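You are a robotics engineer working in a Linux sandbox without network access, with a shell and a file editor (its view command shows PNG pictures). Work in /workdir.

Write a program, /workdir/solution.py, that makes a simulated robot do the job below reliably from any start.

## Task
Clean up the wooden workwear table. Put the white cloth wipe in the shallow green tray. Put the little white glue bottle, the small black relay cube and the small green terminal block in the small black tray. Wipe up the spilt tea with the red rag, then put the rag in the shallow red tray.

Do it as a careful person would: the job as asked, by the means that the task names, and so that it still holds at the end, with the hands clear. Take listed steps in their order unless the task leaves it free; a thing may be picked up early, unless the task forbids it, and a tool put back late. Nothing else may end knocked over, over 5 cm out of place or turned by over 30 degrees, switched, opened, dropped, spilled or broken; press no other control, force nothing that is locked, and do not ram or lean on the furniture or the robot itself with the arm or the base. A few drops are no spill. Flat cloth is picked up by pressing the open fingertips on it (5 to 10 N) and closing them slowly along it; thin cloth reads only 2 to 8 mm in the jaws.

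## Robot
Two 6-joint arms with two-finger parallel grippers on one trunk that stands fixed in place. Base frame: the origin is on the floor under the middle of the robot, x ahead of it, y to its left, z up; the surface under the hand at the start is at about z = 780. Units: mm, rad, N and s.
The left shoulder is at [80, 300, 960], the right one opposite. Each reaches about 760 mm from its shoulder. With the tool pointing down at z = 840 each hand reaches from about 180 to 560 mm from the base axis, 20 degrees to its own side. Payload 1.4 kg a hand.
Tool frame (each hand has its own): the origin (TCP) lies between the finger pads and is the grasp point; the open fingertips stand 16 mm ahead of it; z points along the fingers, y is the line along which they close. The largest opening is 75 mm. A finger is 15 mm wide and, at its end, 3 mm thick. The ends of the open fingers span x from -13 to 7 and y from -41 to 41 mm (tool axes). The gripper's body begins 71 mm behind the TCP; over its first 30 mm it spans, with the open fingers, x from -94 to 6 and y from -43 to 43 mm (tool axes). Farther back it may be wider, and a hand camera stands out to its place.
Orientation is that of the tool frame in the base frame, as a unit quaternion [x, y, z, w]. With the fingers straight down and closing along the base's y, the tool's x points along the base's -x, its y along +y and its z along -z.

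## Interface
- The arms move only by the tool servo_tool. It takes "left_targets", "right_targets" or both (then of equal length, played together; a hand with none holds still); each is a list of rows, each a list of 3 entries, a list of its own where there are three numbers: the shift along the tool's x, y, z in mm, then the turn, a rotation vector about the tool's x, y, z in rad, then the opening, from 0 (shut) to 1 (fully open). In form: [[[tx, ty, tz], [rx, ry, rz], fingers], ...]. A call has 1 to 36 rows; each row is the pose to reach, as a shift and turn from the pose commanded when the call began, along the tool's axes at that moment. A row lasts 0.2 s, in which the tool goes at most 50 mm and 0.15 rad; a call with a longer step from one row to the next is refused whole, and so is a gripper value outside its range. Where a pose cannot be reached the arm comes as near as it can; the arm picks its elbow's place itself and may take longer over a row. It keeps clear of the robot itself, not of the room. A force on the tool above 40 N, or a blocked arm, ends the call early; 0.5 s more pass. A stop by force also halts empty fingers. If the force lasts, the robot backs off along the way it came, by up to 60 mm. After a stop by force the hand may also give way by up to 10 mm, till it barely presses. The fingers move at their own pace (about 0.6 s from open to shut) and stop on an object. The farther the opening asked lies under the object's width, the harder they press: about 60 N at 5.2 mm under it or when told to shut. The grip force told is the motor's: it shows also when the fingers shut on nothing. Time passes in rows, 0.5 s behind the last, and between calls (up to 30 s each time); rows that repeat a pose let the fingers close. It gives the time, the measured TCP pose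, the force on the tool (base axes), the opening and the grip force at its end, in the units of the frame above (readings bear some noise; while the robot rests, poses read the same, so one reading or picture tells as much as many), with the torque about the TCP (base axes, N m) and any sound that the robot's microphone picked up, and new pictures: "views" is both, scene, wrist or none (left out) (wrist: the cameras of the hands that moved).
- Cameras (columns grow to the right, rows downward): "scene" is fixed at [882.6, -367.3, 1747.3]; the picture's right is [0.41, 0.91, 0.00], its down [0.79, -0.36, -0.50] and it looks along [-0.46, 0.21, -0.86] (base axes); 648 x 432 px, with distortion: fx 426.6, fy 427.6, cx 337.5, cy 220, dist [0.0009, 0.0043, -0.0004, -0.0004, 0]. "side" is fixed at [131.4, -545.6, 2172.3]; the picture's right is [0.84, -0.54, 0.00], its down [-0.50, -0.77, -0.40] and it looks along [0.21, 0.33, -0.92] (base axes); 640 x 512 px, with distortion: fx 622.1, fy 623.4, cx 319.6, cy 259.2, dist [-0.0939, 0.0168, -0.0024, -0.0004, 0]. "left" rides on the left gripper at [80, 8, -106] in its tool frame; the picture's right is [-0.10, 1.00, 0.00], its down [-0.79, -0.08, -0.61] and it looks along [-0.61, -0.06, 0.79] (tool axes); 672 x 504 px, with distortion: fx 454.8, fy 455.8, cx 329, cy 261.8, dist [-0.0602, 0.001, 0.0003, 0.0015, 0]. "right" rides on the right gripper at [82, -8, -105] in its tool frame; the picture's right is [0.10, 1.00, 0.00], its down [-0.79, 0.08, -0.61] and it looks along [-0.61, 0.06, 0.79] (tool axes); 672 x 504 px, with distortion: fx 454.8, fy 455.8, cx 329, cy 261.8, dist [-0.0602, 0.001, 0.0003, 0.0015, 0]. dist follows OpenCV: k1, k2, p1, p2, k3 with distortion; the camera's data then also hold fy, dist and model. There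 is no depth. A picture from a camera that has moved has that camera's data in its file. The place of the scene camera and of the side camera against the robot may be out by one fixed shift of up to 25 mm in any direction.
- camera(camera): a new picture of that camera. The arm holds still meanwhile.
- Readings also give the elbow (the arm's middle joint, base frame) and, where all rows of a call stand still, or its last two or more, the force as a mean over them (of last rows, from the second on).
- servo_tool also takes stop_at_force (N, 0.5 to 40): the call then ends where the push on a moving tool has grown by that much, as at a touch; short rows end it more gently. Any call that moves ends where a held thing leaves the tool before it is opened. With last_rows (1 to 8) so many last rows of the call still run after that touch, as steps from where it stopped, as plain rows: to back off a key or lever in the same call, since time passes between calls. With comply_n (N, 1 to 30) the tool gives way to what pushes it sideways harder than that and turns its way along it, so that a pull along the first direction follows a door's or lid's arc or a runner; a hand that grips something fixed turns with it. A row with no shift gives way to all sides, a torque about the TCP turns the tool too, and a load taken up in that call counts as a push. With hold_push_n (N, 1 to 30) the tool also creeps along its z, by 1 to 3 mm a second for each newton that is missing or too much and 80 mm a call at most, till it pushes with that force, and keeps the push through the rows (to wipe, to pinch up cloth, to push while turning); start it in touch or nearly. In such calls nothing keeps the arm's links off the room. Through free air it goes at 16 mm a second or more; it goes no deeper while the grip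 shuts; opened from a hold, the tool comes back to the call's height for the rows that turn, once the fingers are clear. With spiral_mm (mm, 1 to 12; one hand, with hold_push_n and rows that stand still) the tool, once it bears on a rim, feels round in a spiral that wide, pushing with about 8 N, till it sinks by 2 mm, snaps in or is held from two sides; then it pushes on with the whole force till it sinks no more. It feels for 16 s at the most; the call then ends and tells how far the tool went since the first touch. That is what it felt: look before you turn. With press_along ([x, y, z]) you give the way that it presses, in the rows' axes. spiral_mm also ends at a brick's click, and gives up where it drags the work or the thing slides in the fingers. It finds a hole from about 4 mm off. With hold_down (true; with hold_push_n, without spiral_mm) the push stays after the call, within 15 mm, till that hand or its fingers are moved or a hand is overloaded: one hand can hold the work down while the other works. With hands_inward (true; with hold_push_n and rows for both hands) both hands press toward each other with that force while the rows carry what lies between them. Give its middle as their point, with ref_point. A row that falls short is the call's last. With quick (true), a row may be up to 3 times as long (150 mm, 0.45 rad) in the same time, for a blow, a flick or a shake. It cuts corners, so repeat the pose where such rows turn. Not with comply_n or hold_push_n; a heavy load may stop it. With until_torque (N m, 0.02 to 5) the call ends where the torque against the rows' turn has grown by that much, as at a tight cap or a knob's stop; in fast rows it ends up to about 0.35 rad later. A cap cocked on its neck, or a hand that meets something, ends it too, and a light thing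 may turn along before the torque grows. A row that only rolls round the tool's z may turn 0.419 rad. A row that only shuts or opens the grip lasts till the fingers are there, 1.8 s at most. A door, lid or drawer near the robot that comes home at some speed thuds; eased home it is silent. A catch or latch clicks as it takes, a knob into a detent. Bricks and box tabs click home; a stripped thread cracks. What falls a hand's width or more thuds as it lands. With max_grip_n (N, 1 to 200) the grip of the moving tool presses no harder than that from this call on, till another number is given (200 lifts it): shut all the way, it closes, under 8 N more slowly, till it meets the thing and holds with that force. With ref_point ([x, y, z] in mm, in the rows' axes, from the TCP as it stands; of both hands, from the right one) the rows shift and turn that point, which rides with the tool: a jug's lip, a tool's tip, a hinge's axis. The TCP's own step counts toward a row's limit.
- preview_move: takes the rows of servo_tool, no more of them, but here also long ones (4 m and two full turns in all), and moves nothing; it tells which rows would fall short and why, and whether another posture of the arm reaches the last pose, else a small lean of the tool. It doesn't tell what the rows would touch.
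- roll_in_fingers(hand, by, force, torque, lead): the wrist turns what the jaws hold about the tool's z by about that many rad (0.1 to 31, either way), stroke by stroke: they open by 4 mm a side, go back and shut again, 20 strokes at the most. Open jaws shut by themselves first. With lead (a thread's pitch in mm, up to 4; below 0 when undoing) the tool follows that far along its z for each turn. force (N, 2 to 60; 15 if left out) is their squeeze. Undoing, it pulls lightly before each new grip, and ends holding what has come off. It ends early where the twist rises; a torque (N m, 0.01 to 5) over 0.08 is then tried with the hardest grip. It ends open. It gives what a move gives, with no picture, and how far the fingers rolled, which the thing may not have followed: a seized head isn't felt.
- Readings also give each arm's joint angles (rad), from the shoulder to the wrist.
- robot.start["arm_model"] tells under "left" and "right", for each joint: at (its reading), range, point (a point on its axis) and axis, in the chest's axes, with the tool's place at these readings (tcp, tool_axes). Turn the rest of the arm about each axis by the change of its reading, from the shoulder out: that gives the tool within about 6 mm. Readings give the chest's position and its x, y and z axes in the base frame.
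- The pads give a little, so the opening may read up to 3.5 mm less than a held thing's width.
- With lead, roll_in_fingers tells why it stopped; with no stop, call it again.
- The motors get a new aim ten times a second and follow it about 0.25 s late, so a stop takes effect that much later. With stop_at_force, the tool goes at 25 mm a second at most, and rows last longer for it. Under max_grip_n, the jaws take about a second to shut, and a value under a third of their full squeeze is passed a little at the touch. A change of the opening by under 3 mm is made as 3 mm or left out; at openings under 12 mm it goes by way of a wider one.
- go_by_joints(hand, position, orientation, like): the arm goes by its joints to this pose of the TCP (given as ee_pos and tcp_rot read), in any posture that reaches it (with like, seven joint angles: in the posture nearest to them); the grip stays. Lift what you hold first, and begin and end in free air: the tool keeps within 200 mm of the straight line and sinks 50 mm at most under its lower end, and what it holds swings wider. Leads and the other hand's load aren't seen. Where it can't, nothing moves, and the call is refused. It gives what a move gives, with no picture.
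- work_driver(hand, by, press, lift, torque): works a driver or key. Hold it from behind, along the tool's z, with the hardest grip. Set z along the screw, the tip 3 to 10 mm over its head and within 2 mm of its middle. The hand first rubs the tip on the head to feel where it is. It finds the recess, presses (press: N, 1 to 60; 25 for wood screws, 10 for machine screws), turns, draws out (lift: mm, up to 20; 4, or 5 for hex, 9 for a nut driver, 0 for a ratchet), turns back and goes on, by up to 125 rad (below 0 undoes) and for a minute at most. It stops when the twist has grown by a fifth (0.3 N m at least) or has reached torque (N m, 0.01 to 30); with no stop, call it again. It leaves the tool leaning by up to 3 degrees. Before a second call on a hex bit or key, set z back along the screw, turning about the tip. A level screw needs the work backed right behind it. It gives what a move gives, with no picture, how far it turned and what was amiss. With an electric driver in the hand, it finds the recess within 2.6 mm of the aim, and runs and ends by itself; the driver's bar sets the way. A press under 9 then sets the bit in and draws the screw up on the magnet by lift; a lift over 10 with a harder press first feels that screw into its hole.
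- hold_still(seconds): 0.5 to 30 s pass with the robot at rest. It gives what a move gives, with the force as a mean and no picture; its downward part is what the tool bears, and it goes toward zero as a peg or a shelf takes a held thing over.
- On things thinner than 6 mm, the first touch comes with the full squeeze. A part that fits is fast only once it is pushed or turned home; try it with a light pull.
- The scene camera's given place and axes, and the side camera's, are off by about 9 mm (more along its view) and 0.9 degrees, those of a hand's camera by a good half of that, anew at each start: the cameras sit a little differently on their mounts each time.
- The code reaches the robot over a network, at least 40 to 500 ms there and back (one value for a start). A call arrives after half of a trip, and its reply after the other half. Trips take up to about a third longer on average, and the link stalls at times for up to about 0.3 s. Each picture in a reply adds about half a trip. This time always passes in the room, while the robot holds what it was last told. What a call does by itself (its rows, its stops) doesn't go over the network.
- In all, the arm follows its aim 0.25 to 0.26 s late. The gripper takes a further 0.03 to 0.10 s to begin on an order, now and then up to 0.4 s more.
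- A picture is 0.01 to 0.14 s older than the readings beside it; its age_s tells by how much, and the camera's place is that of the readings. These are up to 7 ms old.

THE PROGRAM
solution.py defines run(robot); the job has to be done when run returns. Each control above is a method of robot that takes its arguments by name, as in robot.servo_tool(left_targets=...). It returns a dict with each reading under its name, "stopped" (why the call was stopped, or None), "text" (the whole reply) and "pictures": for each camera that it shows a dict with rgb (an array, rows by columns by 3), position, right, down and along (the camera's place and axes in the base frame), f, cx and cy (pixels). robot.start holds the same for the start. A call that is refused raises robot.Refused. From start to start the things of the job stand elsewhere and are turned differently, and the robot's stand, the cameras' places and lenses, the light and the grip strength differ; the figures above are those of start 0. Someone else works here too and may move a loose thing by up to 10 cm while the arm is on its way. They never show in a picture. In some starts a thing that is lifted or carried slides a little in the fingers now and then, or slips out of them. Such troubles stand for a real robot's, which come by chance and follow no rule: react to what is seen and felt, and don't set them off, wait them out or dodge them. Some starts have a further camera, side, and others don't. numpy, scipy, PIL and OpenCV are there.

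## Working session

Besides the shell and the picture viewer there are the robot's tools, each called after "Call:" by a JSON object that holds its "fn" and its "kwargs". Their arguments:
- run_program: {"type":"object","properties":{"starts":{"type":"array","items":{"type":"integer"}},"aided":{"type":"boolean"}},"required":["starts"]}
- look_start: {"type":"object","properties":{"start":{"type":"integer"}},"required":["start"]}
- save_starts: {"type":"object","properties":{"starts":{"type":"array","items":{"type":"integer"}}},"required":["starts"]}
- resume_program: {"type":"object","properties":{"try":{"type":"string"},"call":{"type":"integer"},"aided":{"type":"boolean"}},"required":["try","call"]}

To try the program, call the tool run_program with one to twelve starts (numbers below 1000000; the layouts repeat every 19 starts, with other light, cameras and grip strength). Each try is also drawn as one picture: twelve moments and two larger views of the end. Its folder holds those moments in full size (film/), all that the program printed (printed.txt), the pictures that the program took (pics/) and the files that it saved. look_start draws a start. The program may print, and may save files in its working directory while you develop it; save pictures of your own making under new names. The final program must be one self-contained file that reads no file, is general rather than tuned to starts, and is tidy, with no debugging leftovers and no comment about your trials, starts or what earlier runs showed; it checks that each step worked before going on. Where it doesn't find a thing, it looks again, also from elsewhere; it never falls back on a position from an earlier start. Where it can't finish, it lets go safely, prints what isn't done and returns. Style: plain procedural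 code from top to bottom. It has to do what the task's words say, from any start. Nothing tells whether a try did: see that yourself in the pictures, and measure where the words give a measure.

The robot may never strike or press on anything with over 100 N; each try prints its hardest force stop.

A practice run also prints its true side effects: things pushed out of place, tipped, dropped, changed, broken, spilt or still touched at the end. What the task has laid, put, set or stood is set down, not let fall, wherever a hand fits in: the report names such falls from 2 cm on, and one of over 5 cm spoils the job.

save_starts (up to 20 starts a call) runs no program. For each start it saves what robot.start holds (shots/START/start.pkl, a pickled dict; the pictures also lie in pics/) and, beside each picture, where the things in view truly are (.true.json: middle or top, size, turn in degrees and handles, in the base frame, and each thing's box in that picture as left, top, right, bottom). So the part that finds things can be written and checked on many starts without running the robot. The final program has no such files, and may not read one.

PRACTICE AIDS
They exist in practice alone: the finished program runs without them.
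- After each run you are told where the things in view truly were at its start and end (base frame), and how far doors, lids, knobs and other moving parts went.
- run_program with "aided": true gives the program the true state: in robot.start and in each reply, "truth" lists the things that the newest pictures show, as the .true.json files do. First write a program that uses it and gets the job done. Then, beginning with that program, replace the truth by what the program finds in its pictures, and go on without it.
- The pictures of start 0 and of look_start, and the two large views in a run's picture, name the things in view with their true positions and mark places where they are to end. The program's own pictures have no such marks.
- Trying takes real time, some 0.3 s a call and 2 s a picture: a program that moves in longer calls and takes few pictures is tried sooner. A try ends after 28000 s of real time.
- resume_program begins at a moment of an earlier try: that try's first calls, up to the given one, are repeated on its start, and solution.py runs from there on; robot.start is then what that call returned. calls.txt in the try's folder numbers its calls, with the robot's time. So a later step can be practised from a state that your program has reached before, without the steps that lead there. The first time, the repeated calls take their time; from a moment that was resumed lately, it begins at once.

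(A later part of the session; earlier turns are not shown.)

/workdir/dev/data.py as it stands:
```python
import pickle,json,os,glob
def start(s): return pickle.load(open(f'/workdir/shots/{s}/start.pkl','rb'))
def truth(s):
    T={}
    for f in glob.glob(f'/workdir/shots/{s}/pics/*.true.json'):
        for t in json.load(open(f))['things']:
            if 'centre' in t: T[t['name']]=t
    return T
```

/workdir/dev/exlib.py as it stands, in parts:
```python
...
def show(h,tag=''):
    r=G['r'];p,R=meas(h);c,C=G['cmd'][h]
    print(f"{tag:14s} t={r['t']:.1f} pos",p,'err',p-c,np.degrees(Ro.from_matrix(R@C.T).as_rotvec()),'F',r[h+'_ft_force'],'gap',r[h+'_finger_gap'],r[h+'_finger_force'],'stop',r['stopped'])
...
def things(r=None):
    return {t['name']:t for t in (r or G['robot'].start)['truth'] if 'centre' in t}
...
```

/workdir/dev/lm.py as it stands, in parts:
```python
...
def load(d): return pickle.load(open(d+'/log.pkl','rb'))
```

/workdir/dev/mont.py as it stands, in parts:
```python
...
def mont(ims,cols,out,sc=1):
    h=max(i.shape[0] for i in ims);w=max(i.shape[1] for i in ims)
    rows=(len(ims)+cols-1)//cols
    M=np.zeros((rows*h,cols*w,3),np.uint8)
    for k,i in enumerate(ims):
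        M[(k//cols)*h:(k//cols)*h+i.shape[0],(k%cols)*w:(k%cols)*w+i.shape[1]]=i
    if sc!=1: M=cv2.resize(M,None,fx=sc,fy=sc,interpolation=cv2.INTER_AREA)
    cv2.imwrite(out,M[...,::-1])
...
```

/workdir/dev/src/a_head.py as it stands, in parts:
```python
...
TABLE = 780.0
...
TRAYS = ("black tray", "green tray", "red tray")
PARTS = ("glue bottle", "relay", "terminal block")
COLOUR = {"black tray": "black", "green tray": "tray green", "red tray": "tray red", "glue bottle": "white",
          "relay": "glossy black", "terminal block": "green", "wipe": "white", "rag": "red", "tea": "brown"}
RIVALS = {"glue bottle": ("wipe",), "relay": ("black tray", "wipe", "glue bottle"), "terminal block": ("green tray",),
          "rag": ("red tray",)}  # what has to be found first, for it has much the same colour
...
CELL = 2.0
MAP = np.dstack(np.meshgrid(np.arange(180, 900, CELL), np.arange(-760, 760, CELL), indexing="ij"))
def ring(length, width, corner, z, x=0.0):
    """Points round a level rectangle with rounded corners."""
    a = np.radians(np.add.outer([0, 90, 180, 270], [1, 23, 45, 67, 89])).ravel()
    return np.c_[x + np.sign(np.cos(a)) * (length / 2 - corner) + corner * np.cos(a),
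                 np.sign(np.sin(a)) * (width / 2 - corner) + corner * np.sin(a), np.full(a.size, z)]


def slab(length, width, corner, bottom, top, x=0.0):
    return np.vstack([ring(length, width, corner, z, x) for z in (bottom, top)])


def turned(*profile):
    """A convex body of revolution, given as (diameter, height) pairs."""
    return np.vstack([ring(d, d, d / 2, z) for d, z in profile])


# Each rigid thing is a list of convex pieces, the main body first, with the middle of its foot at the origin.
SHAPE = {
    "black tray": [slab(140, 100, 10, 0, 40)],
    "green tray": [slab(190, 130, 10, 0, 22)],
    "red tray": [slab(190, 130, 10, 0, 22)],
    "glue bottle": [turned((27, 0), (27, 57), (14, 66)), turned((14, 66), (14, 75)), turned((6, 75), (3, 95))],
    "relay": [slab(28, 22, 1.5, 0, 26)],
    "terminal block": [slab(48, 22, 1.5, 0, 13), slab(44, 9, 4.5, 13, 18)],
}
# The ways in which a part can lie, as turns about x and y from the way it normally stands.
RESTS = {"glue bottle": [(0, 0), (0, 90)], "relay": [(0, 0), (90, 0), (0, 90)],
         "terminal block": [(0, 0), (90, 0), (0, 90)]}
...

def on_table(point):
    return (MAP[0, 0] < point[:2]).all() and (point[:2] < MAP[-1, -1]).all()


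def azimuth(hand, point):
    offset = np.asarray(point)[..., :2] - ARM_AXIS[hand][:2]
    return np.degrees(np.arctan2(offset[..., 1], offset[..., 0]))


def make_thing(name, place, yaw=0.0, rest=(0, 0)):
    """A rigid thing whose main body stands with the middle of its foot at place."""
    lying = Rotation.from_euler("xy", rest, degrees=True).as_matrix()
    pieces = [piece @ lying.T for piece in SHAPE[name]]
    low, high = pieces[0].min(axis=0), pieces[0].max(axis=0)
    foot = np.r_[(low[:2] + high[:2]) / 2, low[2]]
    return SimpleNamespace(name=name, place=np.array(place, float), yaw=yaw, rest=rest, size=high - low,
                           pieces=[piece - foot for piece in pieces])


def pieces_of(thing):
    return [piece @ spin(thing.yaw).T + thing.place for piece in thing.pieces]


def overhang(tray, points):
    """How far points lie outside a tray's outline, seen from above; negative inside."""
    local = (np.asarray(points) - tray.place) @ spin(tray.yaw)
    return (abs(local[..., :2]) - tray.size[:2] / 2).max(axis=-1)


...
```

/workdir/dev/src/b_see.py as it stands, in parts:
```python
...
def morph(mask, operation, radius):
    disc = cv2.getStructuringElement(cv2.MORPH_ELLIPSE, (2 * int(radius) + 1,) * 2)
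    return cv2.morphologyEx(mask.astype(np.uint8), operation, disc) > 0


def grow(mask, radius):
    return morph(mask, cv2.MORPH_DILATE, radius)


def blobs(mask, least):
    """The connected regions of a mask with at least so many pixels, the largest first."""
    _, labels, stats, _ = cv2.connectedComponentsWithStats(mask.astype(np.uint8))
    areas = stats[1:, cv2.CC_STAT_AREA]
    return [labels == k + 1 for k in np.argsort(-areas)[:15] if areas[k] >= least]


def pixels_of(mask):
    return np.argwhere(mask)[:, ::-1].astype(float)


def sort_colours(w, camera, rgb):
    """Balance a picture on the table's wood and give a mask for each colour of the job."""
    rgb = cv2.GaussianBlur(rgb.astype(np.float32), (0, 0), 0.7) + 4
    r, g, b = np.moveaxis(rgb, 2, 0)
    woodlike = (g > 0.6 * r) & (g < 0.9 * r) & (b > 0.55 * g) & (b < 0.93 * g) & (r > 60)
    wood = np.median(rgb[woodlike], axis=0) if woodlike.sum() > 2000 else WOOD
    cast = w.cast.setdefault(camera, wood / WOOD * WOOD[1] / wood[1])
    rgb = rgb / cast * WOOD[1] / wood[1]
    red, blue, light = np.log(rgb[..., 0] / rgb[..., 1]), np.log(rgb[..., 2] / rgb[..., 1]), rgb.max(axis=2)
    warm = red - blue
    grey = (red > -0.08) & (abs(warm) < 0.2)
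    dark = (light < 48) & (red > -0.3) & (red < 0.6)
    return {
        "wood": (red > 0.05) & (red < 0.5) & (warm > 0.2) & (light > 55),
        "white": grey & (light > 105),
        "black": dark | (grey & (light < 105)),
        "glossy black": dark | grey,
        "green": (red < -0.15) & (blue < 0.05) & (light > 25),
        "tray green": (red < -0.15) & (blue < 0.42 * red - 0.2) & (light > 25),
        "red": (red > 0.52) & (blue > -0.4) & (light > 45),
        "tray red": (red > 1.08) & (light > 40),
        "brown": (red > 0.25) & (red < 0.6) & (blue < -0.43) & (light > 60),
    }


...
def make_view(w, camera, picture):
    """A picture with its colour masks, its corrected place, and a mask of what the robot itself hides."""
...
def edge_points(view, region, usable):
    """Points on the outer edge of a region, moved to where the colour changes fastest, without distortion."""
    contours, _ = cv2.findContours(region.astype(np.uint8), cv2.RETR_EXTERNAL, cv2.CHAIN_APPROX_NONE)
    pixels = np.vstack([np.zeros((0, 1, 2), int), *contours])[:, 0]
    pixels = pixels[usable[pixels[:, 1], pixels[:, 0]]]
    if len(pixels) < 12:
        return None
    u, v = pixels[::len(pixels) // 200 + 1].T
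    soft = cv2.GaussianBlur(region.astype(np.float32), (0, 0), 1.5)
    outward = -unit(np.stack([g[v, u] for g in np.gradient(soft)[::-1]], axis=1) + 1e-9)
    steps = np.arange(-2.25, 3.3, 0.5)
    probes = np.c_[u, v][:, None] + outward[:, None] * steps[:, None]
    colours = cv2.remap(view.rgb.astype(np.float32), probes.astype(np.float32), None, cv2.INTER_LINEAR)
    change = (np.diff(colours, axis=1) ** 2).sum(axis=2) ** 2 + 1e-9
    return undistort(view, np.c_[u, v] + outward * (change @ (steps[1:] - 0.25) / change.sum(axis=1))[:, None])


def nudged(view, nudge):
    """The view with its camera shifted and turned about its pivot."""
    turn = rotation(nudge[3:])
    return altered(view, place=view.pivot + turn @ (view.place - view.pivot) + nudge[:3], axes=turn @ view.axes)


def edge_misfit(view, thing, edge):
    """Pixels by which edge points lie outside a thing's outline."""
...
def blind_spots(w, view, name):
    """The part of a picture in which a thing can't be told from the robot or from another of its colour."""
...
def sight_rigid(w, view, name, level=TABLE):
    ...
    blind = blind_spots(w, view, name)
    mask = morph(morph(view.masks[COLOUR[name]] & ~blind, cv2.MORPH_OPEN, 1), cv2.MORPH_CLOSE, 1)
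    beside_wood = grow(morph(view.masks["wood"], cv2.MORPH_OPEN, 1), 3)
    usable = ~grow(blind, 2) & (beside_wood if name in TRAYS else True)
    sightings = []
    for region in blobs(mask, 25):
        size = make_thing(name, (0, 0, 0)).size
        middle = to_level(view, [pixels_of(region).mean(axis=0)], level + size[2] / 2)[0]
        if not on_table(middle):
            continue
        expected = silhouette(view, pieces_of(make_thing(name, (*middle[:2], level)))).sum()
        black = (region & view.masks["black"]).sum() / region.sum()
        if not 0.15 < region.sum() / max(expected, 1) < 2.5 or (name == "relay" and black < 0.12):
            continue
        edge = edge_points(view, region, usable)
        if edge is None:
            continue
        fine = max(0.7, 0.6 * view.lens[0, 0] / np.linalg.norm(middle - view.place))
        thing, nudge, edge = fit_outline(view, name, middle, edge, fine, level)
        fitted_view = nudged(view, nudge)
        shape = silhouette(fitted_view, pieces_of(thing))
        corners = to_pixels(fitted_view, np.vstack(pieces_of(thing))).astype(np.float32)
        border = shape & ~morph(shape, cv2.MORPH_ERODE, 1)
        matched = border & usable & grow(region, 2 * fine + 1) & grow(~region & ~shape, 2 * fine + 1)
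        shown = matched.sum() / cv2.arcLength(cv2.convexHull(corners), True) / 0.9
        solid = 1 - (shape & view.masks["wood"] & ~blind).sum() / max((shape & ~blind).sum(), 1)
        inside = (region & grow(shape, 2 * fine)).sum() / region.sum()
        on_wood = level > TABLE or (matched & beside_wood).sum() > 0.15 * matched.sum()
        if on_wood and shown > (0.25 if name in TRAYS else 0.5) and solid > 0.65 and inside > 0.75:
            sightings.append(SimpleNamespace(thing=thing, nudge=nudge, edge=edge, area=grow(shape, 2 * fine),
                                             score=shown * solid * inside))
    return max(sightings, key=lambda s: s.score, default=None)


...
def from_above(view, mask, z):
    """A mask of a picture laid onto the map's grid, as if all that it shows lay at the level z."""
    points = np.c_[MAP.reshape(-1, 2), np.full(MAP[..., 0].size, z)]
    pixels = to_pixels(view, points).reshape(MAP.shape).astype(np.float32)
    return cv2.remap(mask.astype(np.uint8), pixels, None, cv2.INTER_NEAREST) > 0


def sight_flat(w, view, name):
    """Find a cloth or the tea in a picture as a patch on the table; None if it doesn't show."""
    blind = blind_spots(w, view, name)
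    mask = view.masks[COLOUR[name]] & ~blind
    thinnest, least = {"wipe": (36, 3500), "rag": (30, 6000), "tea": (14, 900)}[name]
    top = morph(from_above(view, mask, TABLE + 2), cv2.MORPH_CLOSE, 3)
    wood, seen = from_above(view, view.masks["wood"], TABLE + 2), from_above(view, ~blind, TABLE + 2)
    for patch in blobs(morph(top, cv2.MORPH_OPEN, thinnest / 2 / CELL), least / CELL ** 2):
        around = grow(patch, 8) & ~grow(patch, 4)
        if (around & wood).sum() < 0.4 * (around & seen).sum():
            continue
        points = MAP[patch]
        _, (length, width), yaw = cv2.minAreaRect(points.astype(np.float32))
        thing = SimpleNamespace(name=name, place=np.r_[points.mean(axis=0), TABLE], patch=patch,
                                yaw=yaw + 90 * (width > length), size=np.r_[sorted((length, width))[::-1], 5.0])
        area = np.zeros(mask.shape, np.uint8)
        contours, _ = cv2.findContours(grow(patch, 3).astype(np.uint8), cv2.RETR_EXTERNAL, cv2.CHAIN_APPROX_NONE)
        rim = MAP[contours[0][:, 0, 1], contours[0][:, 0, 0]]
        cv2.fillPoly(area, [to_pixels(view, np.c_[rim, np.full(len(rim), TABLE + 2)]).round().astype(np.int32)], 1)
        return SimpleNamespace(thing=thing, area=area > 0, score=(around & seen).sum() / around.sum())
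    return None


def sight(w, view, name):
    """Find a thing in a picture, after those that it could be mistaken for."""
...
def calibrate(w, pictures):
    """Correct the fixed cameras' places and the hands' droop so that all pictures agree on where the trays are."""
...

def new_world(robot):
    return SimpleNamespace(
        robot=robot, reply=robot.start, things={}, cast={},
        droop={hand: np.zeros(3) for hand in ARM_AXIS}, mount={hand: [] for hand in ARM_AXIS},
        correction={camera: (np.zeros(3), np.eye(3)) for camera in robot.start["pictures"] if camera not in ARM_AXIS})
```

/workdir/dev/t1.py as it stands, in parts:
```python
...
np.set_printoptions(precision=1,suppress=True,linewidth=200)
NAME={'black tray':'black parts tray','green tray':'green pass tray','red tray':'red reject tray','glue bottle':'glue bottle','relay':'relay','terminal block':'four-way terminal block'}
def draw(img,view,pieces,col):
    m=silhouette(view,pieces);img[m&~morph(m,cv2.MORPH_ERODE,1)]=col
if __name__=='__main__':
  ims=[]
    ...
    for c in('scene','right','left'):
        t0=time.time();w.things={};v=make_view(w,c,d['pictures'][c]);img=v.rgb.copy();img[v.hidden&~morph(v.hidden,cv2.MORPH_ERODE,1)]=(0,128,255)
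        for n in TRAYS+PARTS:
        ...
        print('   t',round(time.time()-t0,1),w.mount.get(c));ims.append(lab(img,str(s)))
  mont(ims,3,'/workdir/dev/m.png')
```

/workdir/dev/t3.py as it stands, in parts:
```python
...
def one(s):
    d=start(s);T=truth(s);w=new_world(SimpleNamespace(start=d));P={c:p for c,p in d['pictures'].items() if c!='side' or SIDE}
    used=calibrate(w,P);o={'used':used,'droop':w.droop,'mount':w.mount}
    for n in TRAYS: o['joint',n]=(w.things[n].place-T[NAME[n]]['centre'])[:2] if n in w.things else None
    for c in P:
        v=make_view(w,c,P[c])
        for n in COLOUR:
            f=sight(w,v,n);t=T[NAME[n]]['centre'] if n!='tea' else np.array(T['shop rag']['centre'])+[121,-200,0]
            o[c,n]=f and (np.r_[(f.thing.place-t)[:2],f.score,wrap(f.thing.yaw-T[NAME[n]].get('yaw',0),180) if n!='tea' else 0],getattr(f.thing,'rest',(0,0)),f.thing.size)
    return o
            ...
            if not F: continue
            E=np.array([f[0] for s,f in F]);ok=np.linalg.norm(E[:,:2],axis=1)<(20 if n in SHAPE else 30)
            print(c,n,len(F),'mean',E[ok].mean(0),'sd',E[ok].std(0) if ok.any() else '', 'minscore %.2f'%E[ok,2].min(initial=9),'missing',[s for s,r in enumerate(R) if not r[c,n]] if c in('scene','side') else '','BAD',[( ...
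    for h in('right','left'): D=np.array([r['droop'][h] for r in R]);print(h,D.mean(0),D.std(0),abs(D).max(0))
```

```bash
cd /workdir/dev && cat > t4.py <<'E'
from t1 import *
import t1
cv2.setNumThreads(1)
def grab(s):
    d=start(s);T=truth(s);w=new_world(SimpleNamespace(start=d));out=[]
    for c in('right','left','scene'):
        v=make_view(w,c,d['pictures'][c]);S=[]
        if c!='scene' and not w.mount[c]: continue
        for n in SHAPE:
            f=sight(w,v,n);t=T[NAME[n]]
            if f and np.linalg.norm((f.thing.place-t['centre'])[:2])<60 and f.score>.3:
                blind=blind_spots(w,v,n);mask=morph(morph(v.masks[COLOUR[n]]&~blind,cv2.MORPH_OPEN,1),cv2.MORPH_CLOSE,1)&grow(f.area,3)
                us=~grow(blind,2)&grow(morph(v.masks['wood'],cv2.MORPH_OPEN,1),3);e=edge_points(v,mask,us)
                if e is not None: S.append((n,e,np.r_[t['centre'][:2],780],t['yaw']))
        if len(S)>=3: out.append((s,SimpleNamespace(camera=c,place=v.place,axes=v.axes,pivot=v.pivot,lens=v.lens),S))
    return out
if __name__=='__main__':
    import multiprocessing as mp
    pickle.dump(sum(mp.Pool(2).map(grab,range(59)),[]),open('t4.pkl','wb'))
E
python3 t4.py; cat > t5.py <<'E'
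from t1 import *
V=pickle.load(open('t4.pkl','rb'))
sel=sys.argv[1];V=[v for v in V if (v[1].camera=='scene')==(sel=='scene')]
P=dict(bL=140,bW=100,bl=140,bw=100,bc=10,bh=40,gL=190,gW=130,gl=190,gw=130,gc=10,gh=22,d=27,h1=57,h2=66,dc=14,h3=75,dn=6,dt=3,h4=95,rl=28,rw=22,rh=26,kl=48,kw=22,kh=13,kL=44,kW=9,kH=18)
def shapes(p):
    p=SimpleNamespace(**dict(zip(P,p)))
    tray=lambda L,W,l,w,c,h:[np.vstack([ring(L,W,c,h),ring(L,W,c,h-3),ring(l,w,c,0)])]
    g=tray(p.gL,p.gW,p.gl,p.gw,p.gc,p.gh)
    return {'black tray':tray(p.bL,p.bW,p.bl,p.bw,p.bc,p.bh),'green tray':g,'red tray':g,'glue bottle':[turned((p.d,0),(p.d,p.h1),(p.dc,p.h2)),turned((p.dc,p.h2),(p.dc,p.h3)),turned((p.dn,p.h3),(p.dt,p.h4))],
     'relay':[slab(p.rl,p.rw,1.5,0,p.rh)],'terminal block':[slab(p.kl,p.kw,1.5,0,p.kh),slab(p.kL,p.kW,p.kW/2,p.kh,p.kH)]}
def res(k,x,SH):
    s,v,S=V[k];v=nudged(v,x[:6]);r=[]
    for i,(n,e,pl,yaw) in enumerate(S):
        d=x[6+3*i:9+3*i];r.append(edge_misfit(v,SimpleNamespace(pieces=SH[n],place=pl+(d[0],d[1],0),yaw=yaw+d[2]),e))
    return np.concatenate(r)
p=np.array(list(P.values()),float);p0=p.copy();X=[np.zeros(6+3*len(v[2])) for v in V]
SL=[np.r_[[20,20,20,4,4,4],[.3]*(3*len(v[2]))] for v in V]
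for it,sc in enumerate([60,30,15,8,4,2,2,1,1,1,1,1,1,1]):
    SH=shapes(p);SHd=[shapes(p+.01*e) for e in np.eye(len(p))] if it>4 else None
    H=np.eye(len(p))/25;g=(p-p0)/25;loc=[];allr=[]
    for k in range(len(V)):
        x=X[k];r=res(k,x,SH);J=np.array([(res(k,x+.001*e,SH)-r)/.001 for e in np.eye(len(x))]);w=.15/(1+(r/sc)**2)/sc**2;allr.append(r)
        A=(J*w)@J.T+np.diag(1/SL[k]**2);b=(J*w)@r+x/SL[k]**2
        if SHd:
            K=np.array([(res(k,x,s)-r)/.01 for s in SHd]);B=(J*w)@K.T;H+=(K*w)@K.T-B.T@np.linalg.solve(A,B);g+=(K*w)@r-B.T@np.linalg.solve(A,b)
        else: B=np.zeros((len(x),len(p)))
        loc.append((A,b,B))
    dp=-np.linalg.solve(H,g);p+=dp
    for k,(A,b,B) in enumerate(loc): X[k]=X[k]-np.linalg.solve(A,b+B@dp)
print(len(V),np.median(abs(np.concatenate(allr))),{k:round(float(a),1) for k,a in zip(P,p)})
for c in('right','left','scene'):
    A=np.array([x[:6] for x,v in zip(X,V) if v[1].camera==c])
    if len(A): print(c,len(A),np.median(A,0),A.std(0))
pickle.dump([(v[0],v[1].camera,x[:6]) for x,v in zip(X,V)],open(f't5{sel}.pkl','wb'))
E
python3 t5.py hand & python3 t5.py scene; wait
```

```text
36 0.2268093133331367 {'bL': 138.4, 'bW': 98.6, 'bl': 137.1, 'bw': 96.7, 'bc': 7.7, 'bh': 37.7, 'gL': 188.8, 'gW': 129.8, 'gl': 188.3, 'gw': 128.4, 'gc': 9.4, 'gh': 17.9, 'd': 28.4, 'h1': 54.1, 'h2': 63.6, 'dc': 14.7, 'h3': 73.1, 'dn': 6.8, 'dt': 2.9, 'h4': 92.1, 'rl': 27.2, 'rw': 21.6, 'rh': 23.0, 'kl': 48.9, 'kw': 21.4, 'kh': 9.0, 'kL': 43.3, 'kW': 8.1, 'kH': 15.8}
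right 28 [-0.1 -0.3 -2.3 -0.3 -0.  -0.2] [0.5 2.8 1.6 1.7 2.  2.1]
left 8 [-2.  -2.2 -4.2  0.4 -1.1 -1.2] [2.1 5.6 1.  1.  1.6 2.4]
59 0.3305693354585254 {'bL': 138.0, 'bW': 97.9, 'bl': 137.2, 'bw': 97.4, 'bc': 8.0, 'bh': 38.5, 'gL': 185.0, 'gW': 125.9, 'gl': 186.2, 'gw': 125.3, 'gc': 6.8, 'gh': 20.3, 'd': 25.7, 'h1': 59.0, 'h2': 64.5, 'dc': 14.1, 'h3': 75.5, 'dn': 4.5, 'dt': 3.6, 'h4': 94.4, 'rl': 27.2, 'rw': 20.9, 'rh': 21.6, 'kl': 47.9, 'kw': 21.1, 'kh': 8.2, 'kL': 43.8, 'kW': 8.3, 'kH': 15.4}
scene 59 [-3.1  3.8  1.1 -0.1 -0.2 -0.2] [12.7 11.   7.6  0.6  0.5  0.5]
```

```bash
cd /workdir/dev && sed -i 's|colours = cv2.remap(view.rgb.astype(np.float32), probes.astype(np.float32), None, cv2.INTER_LINEAR)|colours = cv2.remap(view.rgb.astype(np.float32) ** 2, probes.astype(np.float32), None, cv2.INTER_LINEAR)|; s|change = (np.diff(colours, axis=1) \*\* 2).sum(axis=2) \*\* 2 + 1e-9|change = (np.diff(colours, axis=1).astype(float) ** 2).sum(axis=2) ** 2 + 1e-9|' src/b_see.py && python3 t4.py && python3 - <<'E'
s=open('t5.py').read()
s=s.replace("kH=18)","kH=18,z0=2)").replace("ring(l,w,c,0)","ring(l,w,c,p.z0)").replace("(p.d,0)","(p.d,p.z0)").replace("1.5,0,p.rh","1.5,p.z0,p.rh").replace("1.5,0,p.kh","1.5,p.z0,p.kh")
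s=s.replace("H=np.eye(len(p))/25;g=(p-p0)/25;","W=np.array([100 if k in('bh','gh','h4') else .04 for k in P]);H=np.diag(W);g=(p-p0)*W;")
open('t5.py','w').write(s)
E
python3 t5.py hand & python3 t5.py scene; wait
```

```text
46 0.26730963030793564 {'bL': 139.8, 'bW': 99.9, 'bl': 138.0, 'bw': 97.8, 'bc': 8.9, 'bh': 40.1, 'gL': 188.6, 'gW': 129.1, 'gl': 188.1, 'gw': 127.6, 'gc': 8.8, 'gh': 21.9, 'd': 28.2, 'h1': 56.7, 'h2': 65.7, 'dc': 14.6, 'h3': 75.6, 'dn': 6.8, 'dt': 2.6, 'h4': 95.0, 'rl': 27.7, 'rw': 22.0, 'rh': 26.1, 'kl': 48.7, 'kw': 21.6, 'kh': 12.7, 'kL': 45.0, 'kW': 8.9, 'kH': 18.4, 'z0': 2.4}
right 35 [-0.   0.4  0.8 -0.4 -0.1 -0.2] [1.1 2.9 2.  1.6 1.9 2.1]
left 11 [-2.7 -4.9 -0.4  0.1 -1.1 -1.1] [2.8 7.4 1.2 1.9 1.8 2.3]
59 0.384541798363639 {'bL': 140.1, 'bW': 99.9, 'bl': 139.0, 'bw': 99.6, 'bc': 10.1, 'bh': 40.0, 'gL': 185.6, 'gW': 126.9, 'gl': 186.3, 'gw': 124.5, 'gc': 5.4, 'gh': 22.0, 'd': 25.0, 'h1': 61.6, 'h2': 66.4, 'dc': 13.7, 'h3': 77.6, 'dn': 4.4, 'dt': 3.3, 'h4': 95.0, 'rl': 28.1, 'rw': 21.7, 'rh': 24.1, 'kl': 48.4, 'kw': 21.7, 'kh': 12.2, 'kL': 44.5, 'kW': 9.0, 'kH': 19.2, 'z0': 2.1}
scene 59 [-4.3  6.7  4.1 -0.3 -0.4 -0.2] [12.8 11.2  7.9  0.6  0.5  0.5]
```

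```bash
cd /workdir/dev && python3 - <<'E'
s=open('src/a_head.py').read()
a=s.index('# Each rigid thing is');b=s.index('# The ways in which')
s=s[:a]+'''# Each rigid thing is a list of convex pieces, the main body first, with the middle of its foot at the origin.
# The lowest 2 mm of each are rounded off and never show.
SHAPE = {
    "black tray": [slab(139.5, 99.5, 9, 0, 40)],
    "green tray": [slab(188.5, 128.5, 9, 0, 22)],
    "red tray": [slab(188.5, 128.5, 9, 0, 22)],
    "glue bottle": [turned((28, 0), (28, 57), (14, 66)), turned((14, 66), (14, 75)), turned((7, 75), (3, 95))],
    "relay": [slab(28, 22, 1.5, 0, 26)],
    "terminal block": [slab(48, 22, 1.5, 0, 12.5), slab(45, 9, 4.5, 12.5, 18)],
}
'''+s[b:]
s=s.replace('''                           pieces=[piece - foot for piece in pieces])''','''                           pieces=[np.maximum(piece - foot, (-np.inf, -np.inf, 2.0)) for piece in pieces])''')
open('src/a_head.py','w').write(s)
s=open('src/b_see.py').read()
s=s.replace('''"tray red": (red > 1.08) & (light > 40),''','''"tray red": grow((red > 1.08) & (light > 40), 2) & (red > 0.6),''')
open('src/b_see.py','w').write(s)
E
cat > t6.py <<'E'
from t1 import *
import t3
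src=open('/workdir/dev/src/b_see.py').read()
exec(src.replace("        if on_wood and shown","        DBG.append((name,thing,fitted_view,region,shown,solid,inside,(matched & beside_wood).sum()/max(matched.sum(),1),black))\n        if on_wood and shown"))
ims=[]
for a in sys.argv[1:]:
    s,c,n=a.split(':');s=int(s);n=[k for k in COLOUR if n in k][0];d=start(s);w=new_world(SimpleNamespace(start=d));DBG=[]
    calibrate(w,{k:p for k,p in d['pictures'].items() if k!='side'});DBG=[]
    v=make_view(w,c,d['pictures'][c]);f=sight(w,v,n);img=v.rgb.copy()
    if n not in SHAPE:
        m=v.masks[COLOUR[n]];img[m&~morph(m,cv2.MORPH_ERODE,1)]=(0,0,255)
        if f: img[f.area&~morph(f.area,cv2.MORPH_ERODE,1)]=(255,255,0)
    for nm,t,fv,reg,*q in DBG:
        if nm==n: print(a,t.place,t.rest,'shown solid inside wood black',np.round(q,2).tolist());img[reg&~morph(reg,cv2.MORPH_ERODE,1)]=(0,0,255);draw(img,fv,pieces_of(t),(255,255,0))
    print(a,'found',f and f.thing.place,'true',truth(s).get(NAME.get(n),{}).get('centre'),'taken',list(v.taken));ims.append(lab(img,a))
mont(ims,3,'/workdir/dev/m.png')
E
python3 t6.py 4:scene:relay 11:scene:relay 21:scene:relay 26:scene:relay 3:scene:glue 5:scene:glue 33:scene:glue 32:scene:glue 36:scene:wipe 9:scene:tea 7:right:relay 23:right:block
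```

```text
4:scene:relay [472.2 -31.6 780. ] (0, 0) shown solid inside wood black [0.4, 1.0, 0.66, 0.0, 1.0]
4:scene:relay [ 540.9 -409.4  780. ] (0, 0) shown solid inside wood black [0.79, 0.61, 1.0, 1.0, 0.84]
4:scene:relay found None true [540.0, -425.0, 793.0] taken ['black tray', 'wipe', 'glue bottle']
11:scene:relay [788.3 268.3 780. ] (0, 0) shown solid inside wood black [0.44, 0.65, 0.32, 0.17, 0.81]
11:scene:relay [ 352.5 -372.7  780. ] (0, 0) shown solid inside wood black [0.56, 0.58, 0.99, 1.0, 0.73]
11:scene:relay [385.2 -35.4 780. ] (0, 0) shown solid inside wood black [0.47, 0.62, 1.0, 0.35, 1.0]
11:scene:relay found None true [342.0, -378.0, 793.0] taken ['black tray', 'wipe', 'glue bottle']
21:scene:relay [366.8 -43.3 780. ] (0, 0) shown solid inside wood black [0.3, 0.85, 0.3, 0.53, 1.0]
21:scene:relay [ 565.5 -470.1  780. ] (0, 0) shown solid inside wood black [0.84, 0.65, 1.0, 1.0, 0.85]
21:scene:relay found None true [564.0, -473.0, 793.0] taken ['black tray', 'wipe', 'glue bottle']
26:scene:relay [351.4 -40.2 780. ] (0, 0) shown solid inside wood black [0.35, 0.88, 0.46, 0.25, 1.0]
26:scene:relay [ 380.8 -445.2  780. ] (0, 0) shown solid inside wood black [0.89, 0.62, 1.0, 1.0, 0.92]
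26:scene:relay found None true [382.0, -445.0, 793.0] taken ['black tray', 'wipe', 'glue bottle']
3:scene:glue [ 386.1 -363.1  780. ] (0, 0) shown solid inside wood black [0.4, 0.59, 1.0, 1.0, 0.0]
3:scene:glue found None true [386.0, -363.0, 827.0] taken ['wipe']
5:scene:glue [ 504.  -454.9  780. ] (0, 0) shown solid inside wood black [0.69, 0.62, 1.0, 1.0, 0.0]
5:scene:glue found None true [503.0, -452.0, 827.0] taken ['wipe']
33:scene:glue [ 477.6 -459.3  780. ] (0, 0) shown solid inside wood black [0.61, 0.57, 1.0, 1.0, 0.0]
33:scene:glue found None true [503.0, -448.0, 827.0] taken ['wipe']
32:scene:glue [211.6  29.5 780. ] (0, 90) shown solid inside wood black [0.62, 0.87, 0.98, 0.24, 0.0]
32:scene:glue [ 303.2 -317.7  780. ] (0, 0) shown solid inside wood black [0.25, 0.71, 1.0, 1.0, 0.01]
32:scene:glue found [211.6  29.5 780. ] true [310.0, -322.0, 827.0] taken ['wipe', 'glue bottle']
36:scene:wipe found [863.6 528.5 780. ] true [400.0, -232.0, 781.0] taken ['wipe']
9:scene:tea found None true None taken []
7:right:relay [ 382.  -449.7  780. ] (0, 0) shown solid inside wood black [0.78, 0.9, 0.97, 1.0, 0.88]
7:right:relay [309.1 -28.6 780. ] (0, 0) shown solid inside wood black [0.17, 1.0, 0.26, 0.16, 1.0]
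7:right:relay [ 230.4 -137.7  780. ] (0, 0) shown solid inside wood black [0.23, 0.41, 0.32, 0.05, 1.0]
7:right:relay [847.8 282.7 780. ] (0, 0) shown solid inside wood black [0.34, 1.0, 0.74, 0.0, 1.0]
7:right:relay [ 779. -403.  780.] (0, 0) shown solid inside wood black [0.63, 0.95, 1.0, 0.48, 0.43]
7:right:relay [ 826.7 -107.4  780. ] (0, 0) shown solid inside wood black [0.36, 1.0, 0.78, 0.0, 0.34]
7:right:relay [ 225.5 -103.3  780. ] (0, 0) shown solid inside wood black [0.35, 0.51, 0.62, 1.0, 1.0]
7:right:relay [738.9 238.9 780. ] (0, 0) shown solid inside wood black [0.38, 0.29, 0.79, 0.67, 0.13]
7:right:relay found [ 382.  -449.7  780. ] true [382.0, -445.0, 793.0] taken ['black tray', 'wipe', 'glue bottle', 'relay']
23:right:block [ 300.5 -417.2  780. ] (0, 0) shown solid inside wood black [0.61, 1.0, 0.97, 0.89, 0.0]
23:right:block found [ 300.5 -417.2  780. ] true [606.0, -427.0, 789.0] taken ['green tray', 'terminal block']
```

View /workdir/dev/m.png

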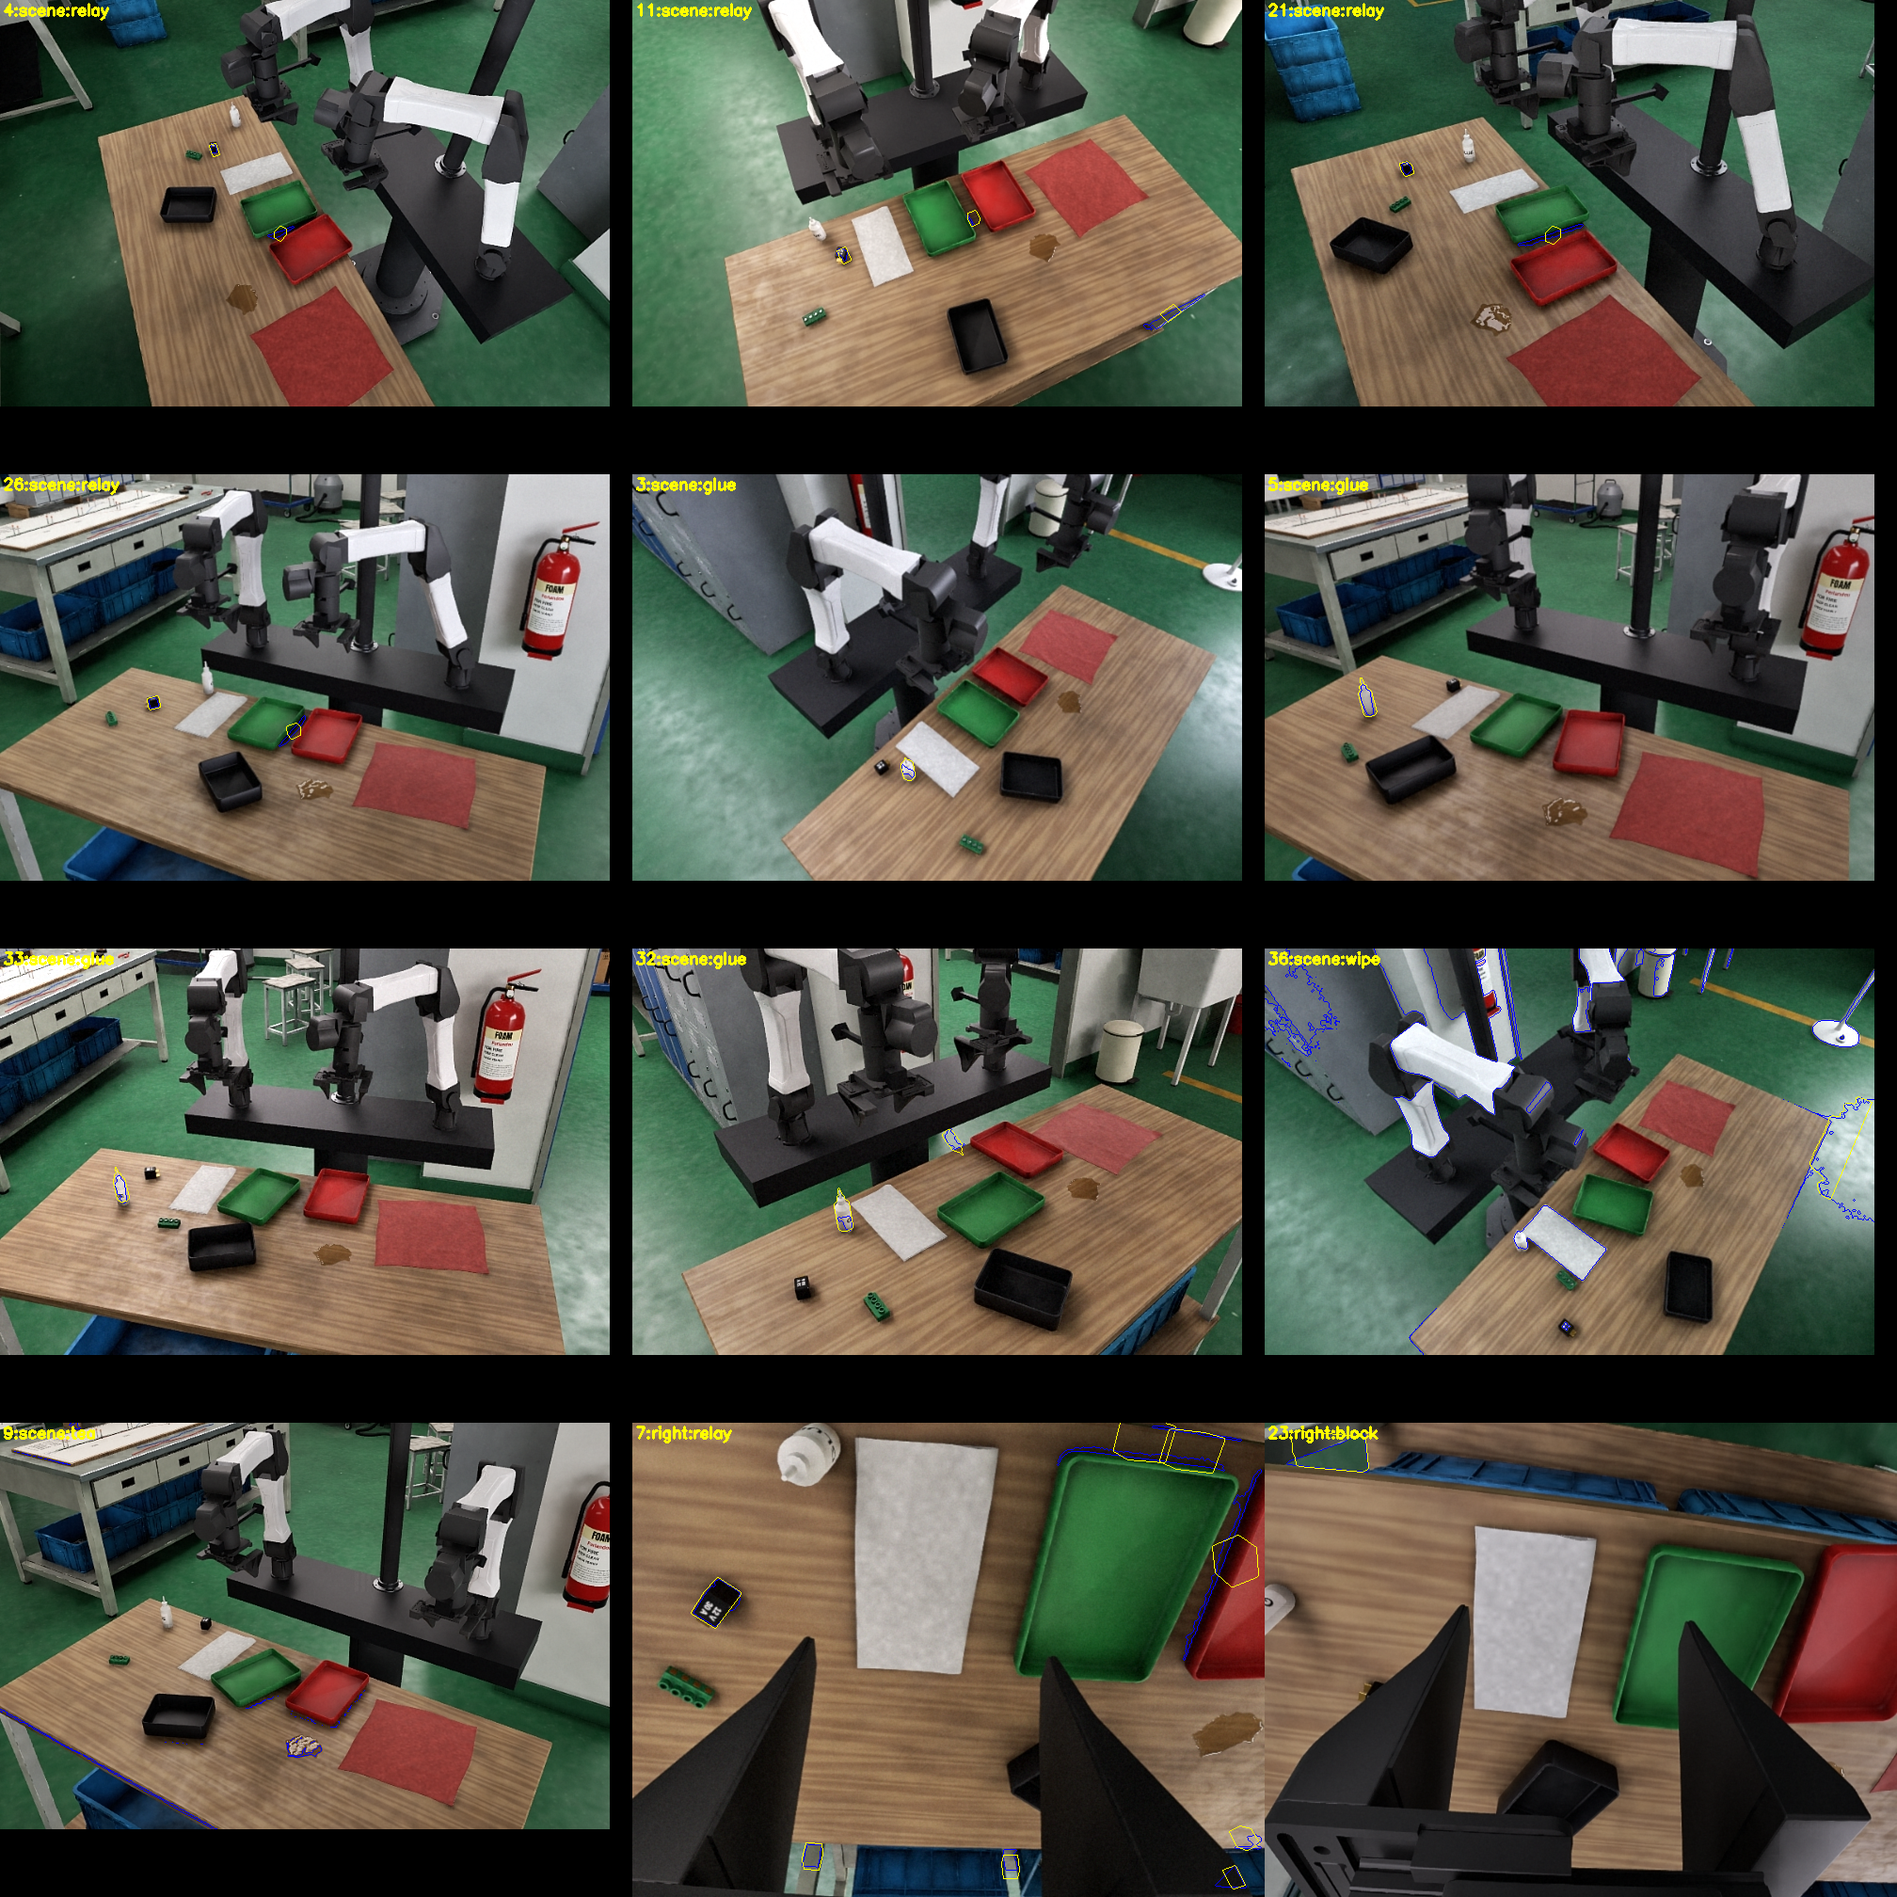

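```bash
cd /workdir/dev && python3 - <<'E'
s=open('src/a_head.py').read()
a=s.index('def on_table(');b=s.index('def azimuth(')
s=s[:a]+'''def on_table(w, point):
    cell = ((point[:2] - MAP[0, 0]) / CELL).round().astype(int)
    return (cell >= 0).all() and (cell < w.table.shape).all() and w.table[tuple(cell)]


'''+s[b:]
a=s.index('RIVALS =');b=s.index('WOOD = ')
s=s[:a]+'''# What has to be found first, for it or its shadow has much the same colour.
RIVALS = {"glue bottle": ("green tray", "wipe"), "relay": TRAYS + ("wipe", "glue bottle"),
          "terminal block": ("green tray",), "rag": ("red tray",), "tea": TRAYS}
'''+s[b:]
open('src/a_head.py','w').write(s)
s=open('src/b_see.py').read()
s=s.replace('''        if not on_table(middle):
            continue
''','''        if not on_table(w, middle):
            continue
''')
s=s.replace('''        border = shape & ~morph(shape, cv2.MORPH_ERODE, 1)
        matched = border & usable''','''        core = morph(shape, cv2.MORPH_ERODE, 1)
        matched = shape & ~core & usable''')
s=s.replace('''(shape & view.masks["wood"] & ~blind).sum() / max((shape & ~blind).sum(), 1)''','''(core & view.masks["wood"] & ~blind).sum() / max((core & ~blind).sum(), 1)''')
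s=s.replace('''        on_wood = level > TABLE or (matched & beside_wood).sum() > 0.15 * matched.sum()
        if on_wood and shown > (0.25 if name in TRAYS else 0.5) and solid > 0.65 and inside > 0.75:
''','''        free = all(overhang(w.things[t], thing.place) > 5 for t in TRAYS if t in w.things and name in PARTS)
        on_wood = level > TABLE or (free and (matched & beside_wood).sum() > 0.15 * matched.sum())
        if on_wood and shown > (0.25 if name in TRAYS else 0.4) and solid > 0.65 and inside > 0.75:
''')
s=s.replace('''    thinnest, least = {"wipe": (36, 3500), "rag": (30, 6000), "tea": (14, 900)}[name]
    top = morph(from_above(view, mask, TABLE + 2), cv2.MORPH_CLOSE, 3)
''','''    thinnest, least = {"wipe": (36, 3500), "rag": (30, 6000), "tea": (20, 900)}[name]
    top = morph(from_above(view, mask, TABLE + 2) & w.table, cv2.MORPH_CLOSE, 7 if name == "tea" else 3)
''')
s=s.replace('''def new_world(robot):
    return SimpleNamespace(
        robot=robot, reply=robot.start, things={}, cast={},
''','''def outline_table(w, view):
    """Strike from the map what a fixed camera shows to lie beyond the table's edges."""
    wood = blobs(morph(from_above(view, view.masks["wood"], TABLE), cv2.MORPH_OPEN, 4), 10000)
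    if wood:
        corners = cv2.boxPoints(cv2.minAreaRect(pixels_of(np.any(wood, axis=0)).astype(np.float32)))
        top = cv2.fillConvexPoly(np.zeros(w.table.shape, np.uint8), corners.round().astype(np.int32), 1)
        w.table &= grow(top, 4) | ~from_above(view, np.ones(view.rgb.shape[:2], bool), TABLE)


def new_world(robot):
    return SimpleNamespace(
        robot=robot, reply=robot.start, things={}, cast={}, table=np.ones(MAP.shape[:2], bool),
''')
open('src/b_see.py','w').write(s)
s=open('t3.py').read()
s=s.replace("    for n in TRAYS: o['joint'","    outline_table(w,make_view(w,'scene',P['scene']));o['table']=w.table\n    for n in TRAYS: o['joint'").replace("round(f[0][2],2))","round(float(f[0][2]),2))").replace("<(20 if n in SHAPE else 30)","<(20 if c=='scene' and n in SHAPE else 40)")
s+="    mont([r['table'][::4,::4,None].repeat(3,2)*np.uint8(255) for r in R],8,'m.png')\n"
open('t3.py','w').write(s)
E
python3 t3.py 2>&1 | cut -c1-420
```

```text
83.1838436126709
no hand: [(0, {'scene', 'right'}), (18, {'scene', 'right'}), (28, {'scene', 'left'}), (37, {'scene', 'right'}), (38, {'scene', 'right'}), (42, {'scene', 'right'}), (46, {'scene', 'right'}), (48, {'scene', 'left'}), (57, {'scene', 'right'})] no mount [(17, 'left'), (24, 'left'), (28, 'right'), (39, 'left'), (43, 'left'), (48, 'right'), (55, 'left')]
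joint black tray 59 [ 2.9 -0.1] [2.4 3.8] [10.2  9. ]
joint green tray 59 [1.4 0.6] [2.  3.7] [ 7.1 11.8]
joint red tray 59 [0.7 0.7] [3.2 4.3] [10.4 13.7]
scene black tray 59 mean [4.1 0.5 0.9 0.1] sd [3.1 4.1 0.1 0.8] minscore 0.59 missing [] BAD [(39, [18.0, 12.0], 0.84)] rest []
scene green tray 58 mean [ 0.7  0.7  0.7 -0. ] sd [3.5 4.3 0.2 0.8] minscore 0.38 missing [21] BAD [] rest []
scene red tray 59 mean [-2.1  2.4  0.6 -0.1] sd [6.1 4.5 0.1 0.7] minscore 0.35 missing [] BAD [] rest []
scene glue bottle 57 mean [-3.  -2.9  0.8 14.4] sd [ 5.7  4.2  0.1 41.5] minscore 0.52 missing [3, 36] BAD [(9, [-15.0, -16.0], 0.76), (10, [-51.0, -1.0], 0.34), (12, [-49.0, -37.0], 0.61), (32, [-98.0, 351.0], 0.55), (33, [-25.0, -11.0], 0.43), (39, [-44.0, -17.0], 0.85), (56, [-22.0, -8.0], 0.79)] rest [10, 12, 32, 39, 56]
scene relay 58 mean [3.6 0.7 0.8 0.8] sd [ 4.8  5.3  0.2 25.8] minscore 0.38 missing [22] BAD [] rest []
scene terminal block 59 mean [ 2.4 -0.4  0.9  0. ] sd [3.7 4.8 0.1 2.2] minscore 0.61 missing [] BAD [] rest []
scene wipe 59 mean [ 0.4  1.2  1.  -0.6] sd [5.4 4.2 0.  0.8] minscore 0.84 missing [] BAD [] rest []
scene rag 59 mean [  2.2   0.4   1.  -21. ] sd [ 6.1  5.4  0.1 41.3] minscore 0.73 missing [] BAD [] rest []
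scene tea 59 mean [3.2 0.1 1.  0. ] sd [4.5 5.  0.  0. ] minscore 1.00 missing [] BAD [] rest []
right black tray 52 mean [ 3.1 -0.   0.5 -3.8] sd [ 6.7  4.6  0.2 17.2] minscore 0.25 missing  BAD [] rest []
right green tray 54 mean [ 1.2  1.5  0.5 -0.1] sd [2.1 2.7 0.1 0.6] minscore 0.27 missing  BAD [] rest []
right red tray 13 mean [ 1.7  1.1  0.3 -0.2] sd [2.  2.5 0.  0.6] minscore 0.25 missing  BAD [] rest []
right glue bottle 37 mean [-1.5  1.8  0.7 -9.2] sd [ 2.7  3.6  0.2 39.8] minscore 0.40 missing  BAD [] rest []
right relay 36 mean [ 1.8 -2.4  0.6  0.5] sd [4.5 4.2 0.2 1.6] minscore 0.32 missing  BAD [(44, [375.0, 20.0], 0.63)] rest []
right terminal block 28 mean [ 8.5 -1.3  0.7 -0.8] sd [11.7  4.7  0.3  3.6] minscore 0.37 missing  BAD [(25, [-276.0, -28.0], 0.42)] rest []
right wipe 59 mean [ 0.9  4.2  0.9 -0.7] sd [5.4 3.5 0.1 0.9] minscore 0.70 missing  BAD [] rest []
right tea 37 mean [-2.   0.8  0.7  0. ] sd [7.6 8.5 0.1 0. ] minscore 0.53 missing  BAD [] rest []
left black tray 17 mean [ 1.9  3.2  0.4 -0.2] sd [10.3  6.9  0.2 30.2] minscore 0.25 missing  BAD [] rest []
left green tray 38 mean [0.9 1.9 0.5 0.2] sd [2.7 6.7 0.1 0.7] minscore 0.30 missing  BAD [] rest []
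left red tray 52 mean [1.5 0.1 0.6 0.1] sd [4.2 6.3 0.2 0.7] minscore 0.26 missing  BAD [] rest []
left relay 5 mean [4.4 1.2 0.5 0.8] sd [2.2 5.8 0.1 2.8] minscore 0.39 missing  BAD [(18, [214.0, 615.0], 0.72), (28, [81.0, 344.0], 0.34)] rest []
left terminal block 12 mean [-1.5  7.8  0.6 -2.1] sd [5.7 9.3 0.2 3.3] minscore 0.41 missing  BAD [(42, [168.0, 682.0], 0.41), (43, [-391.0, 633.0], 0.37)] rest []
left wipe 40 mean [19.7  6.   0.6 -5.8] sd [15.2  4.5  0.1 10.8] minscore 0.37 missing  BAD [] rest []
left rag 59 mean [-10.1 -13.3   0.5  12. ] sd [10.9 15.5  0.2 23.8] minscore 0.27 missing  BAD [] rest []
left tea 41 mean [ 1.3 -3.6  0.8  0. ] sd [3.1 5.6 0.1 0. ] minscore 0.61 missing  BAD [] rest []
right [-0.3 -0.1  0.3] [1.6 2.1 1.9] [4.5 4.4 4.2]
left [ 0.7 -0.4 -0.7] [1.3 2.7 1.8] [3.1 6.4 3.9]
```

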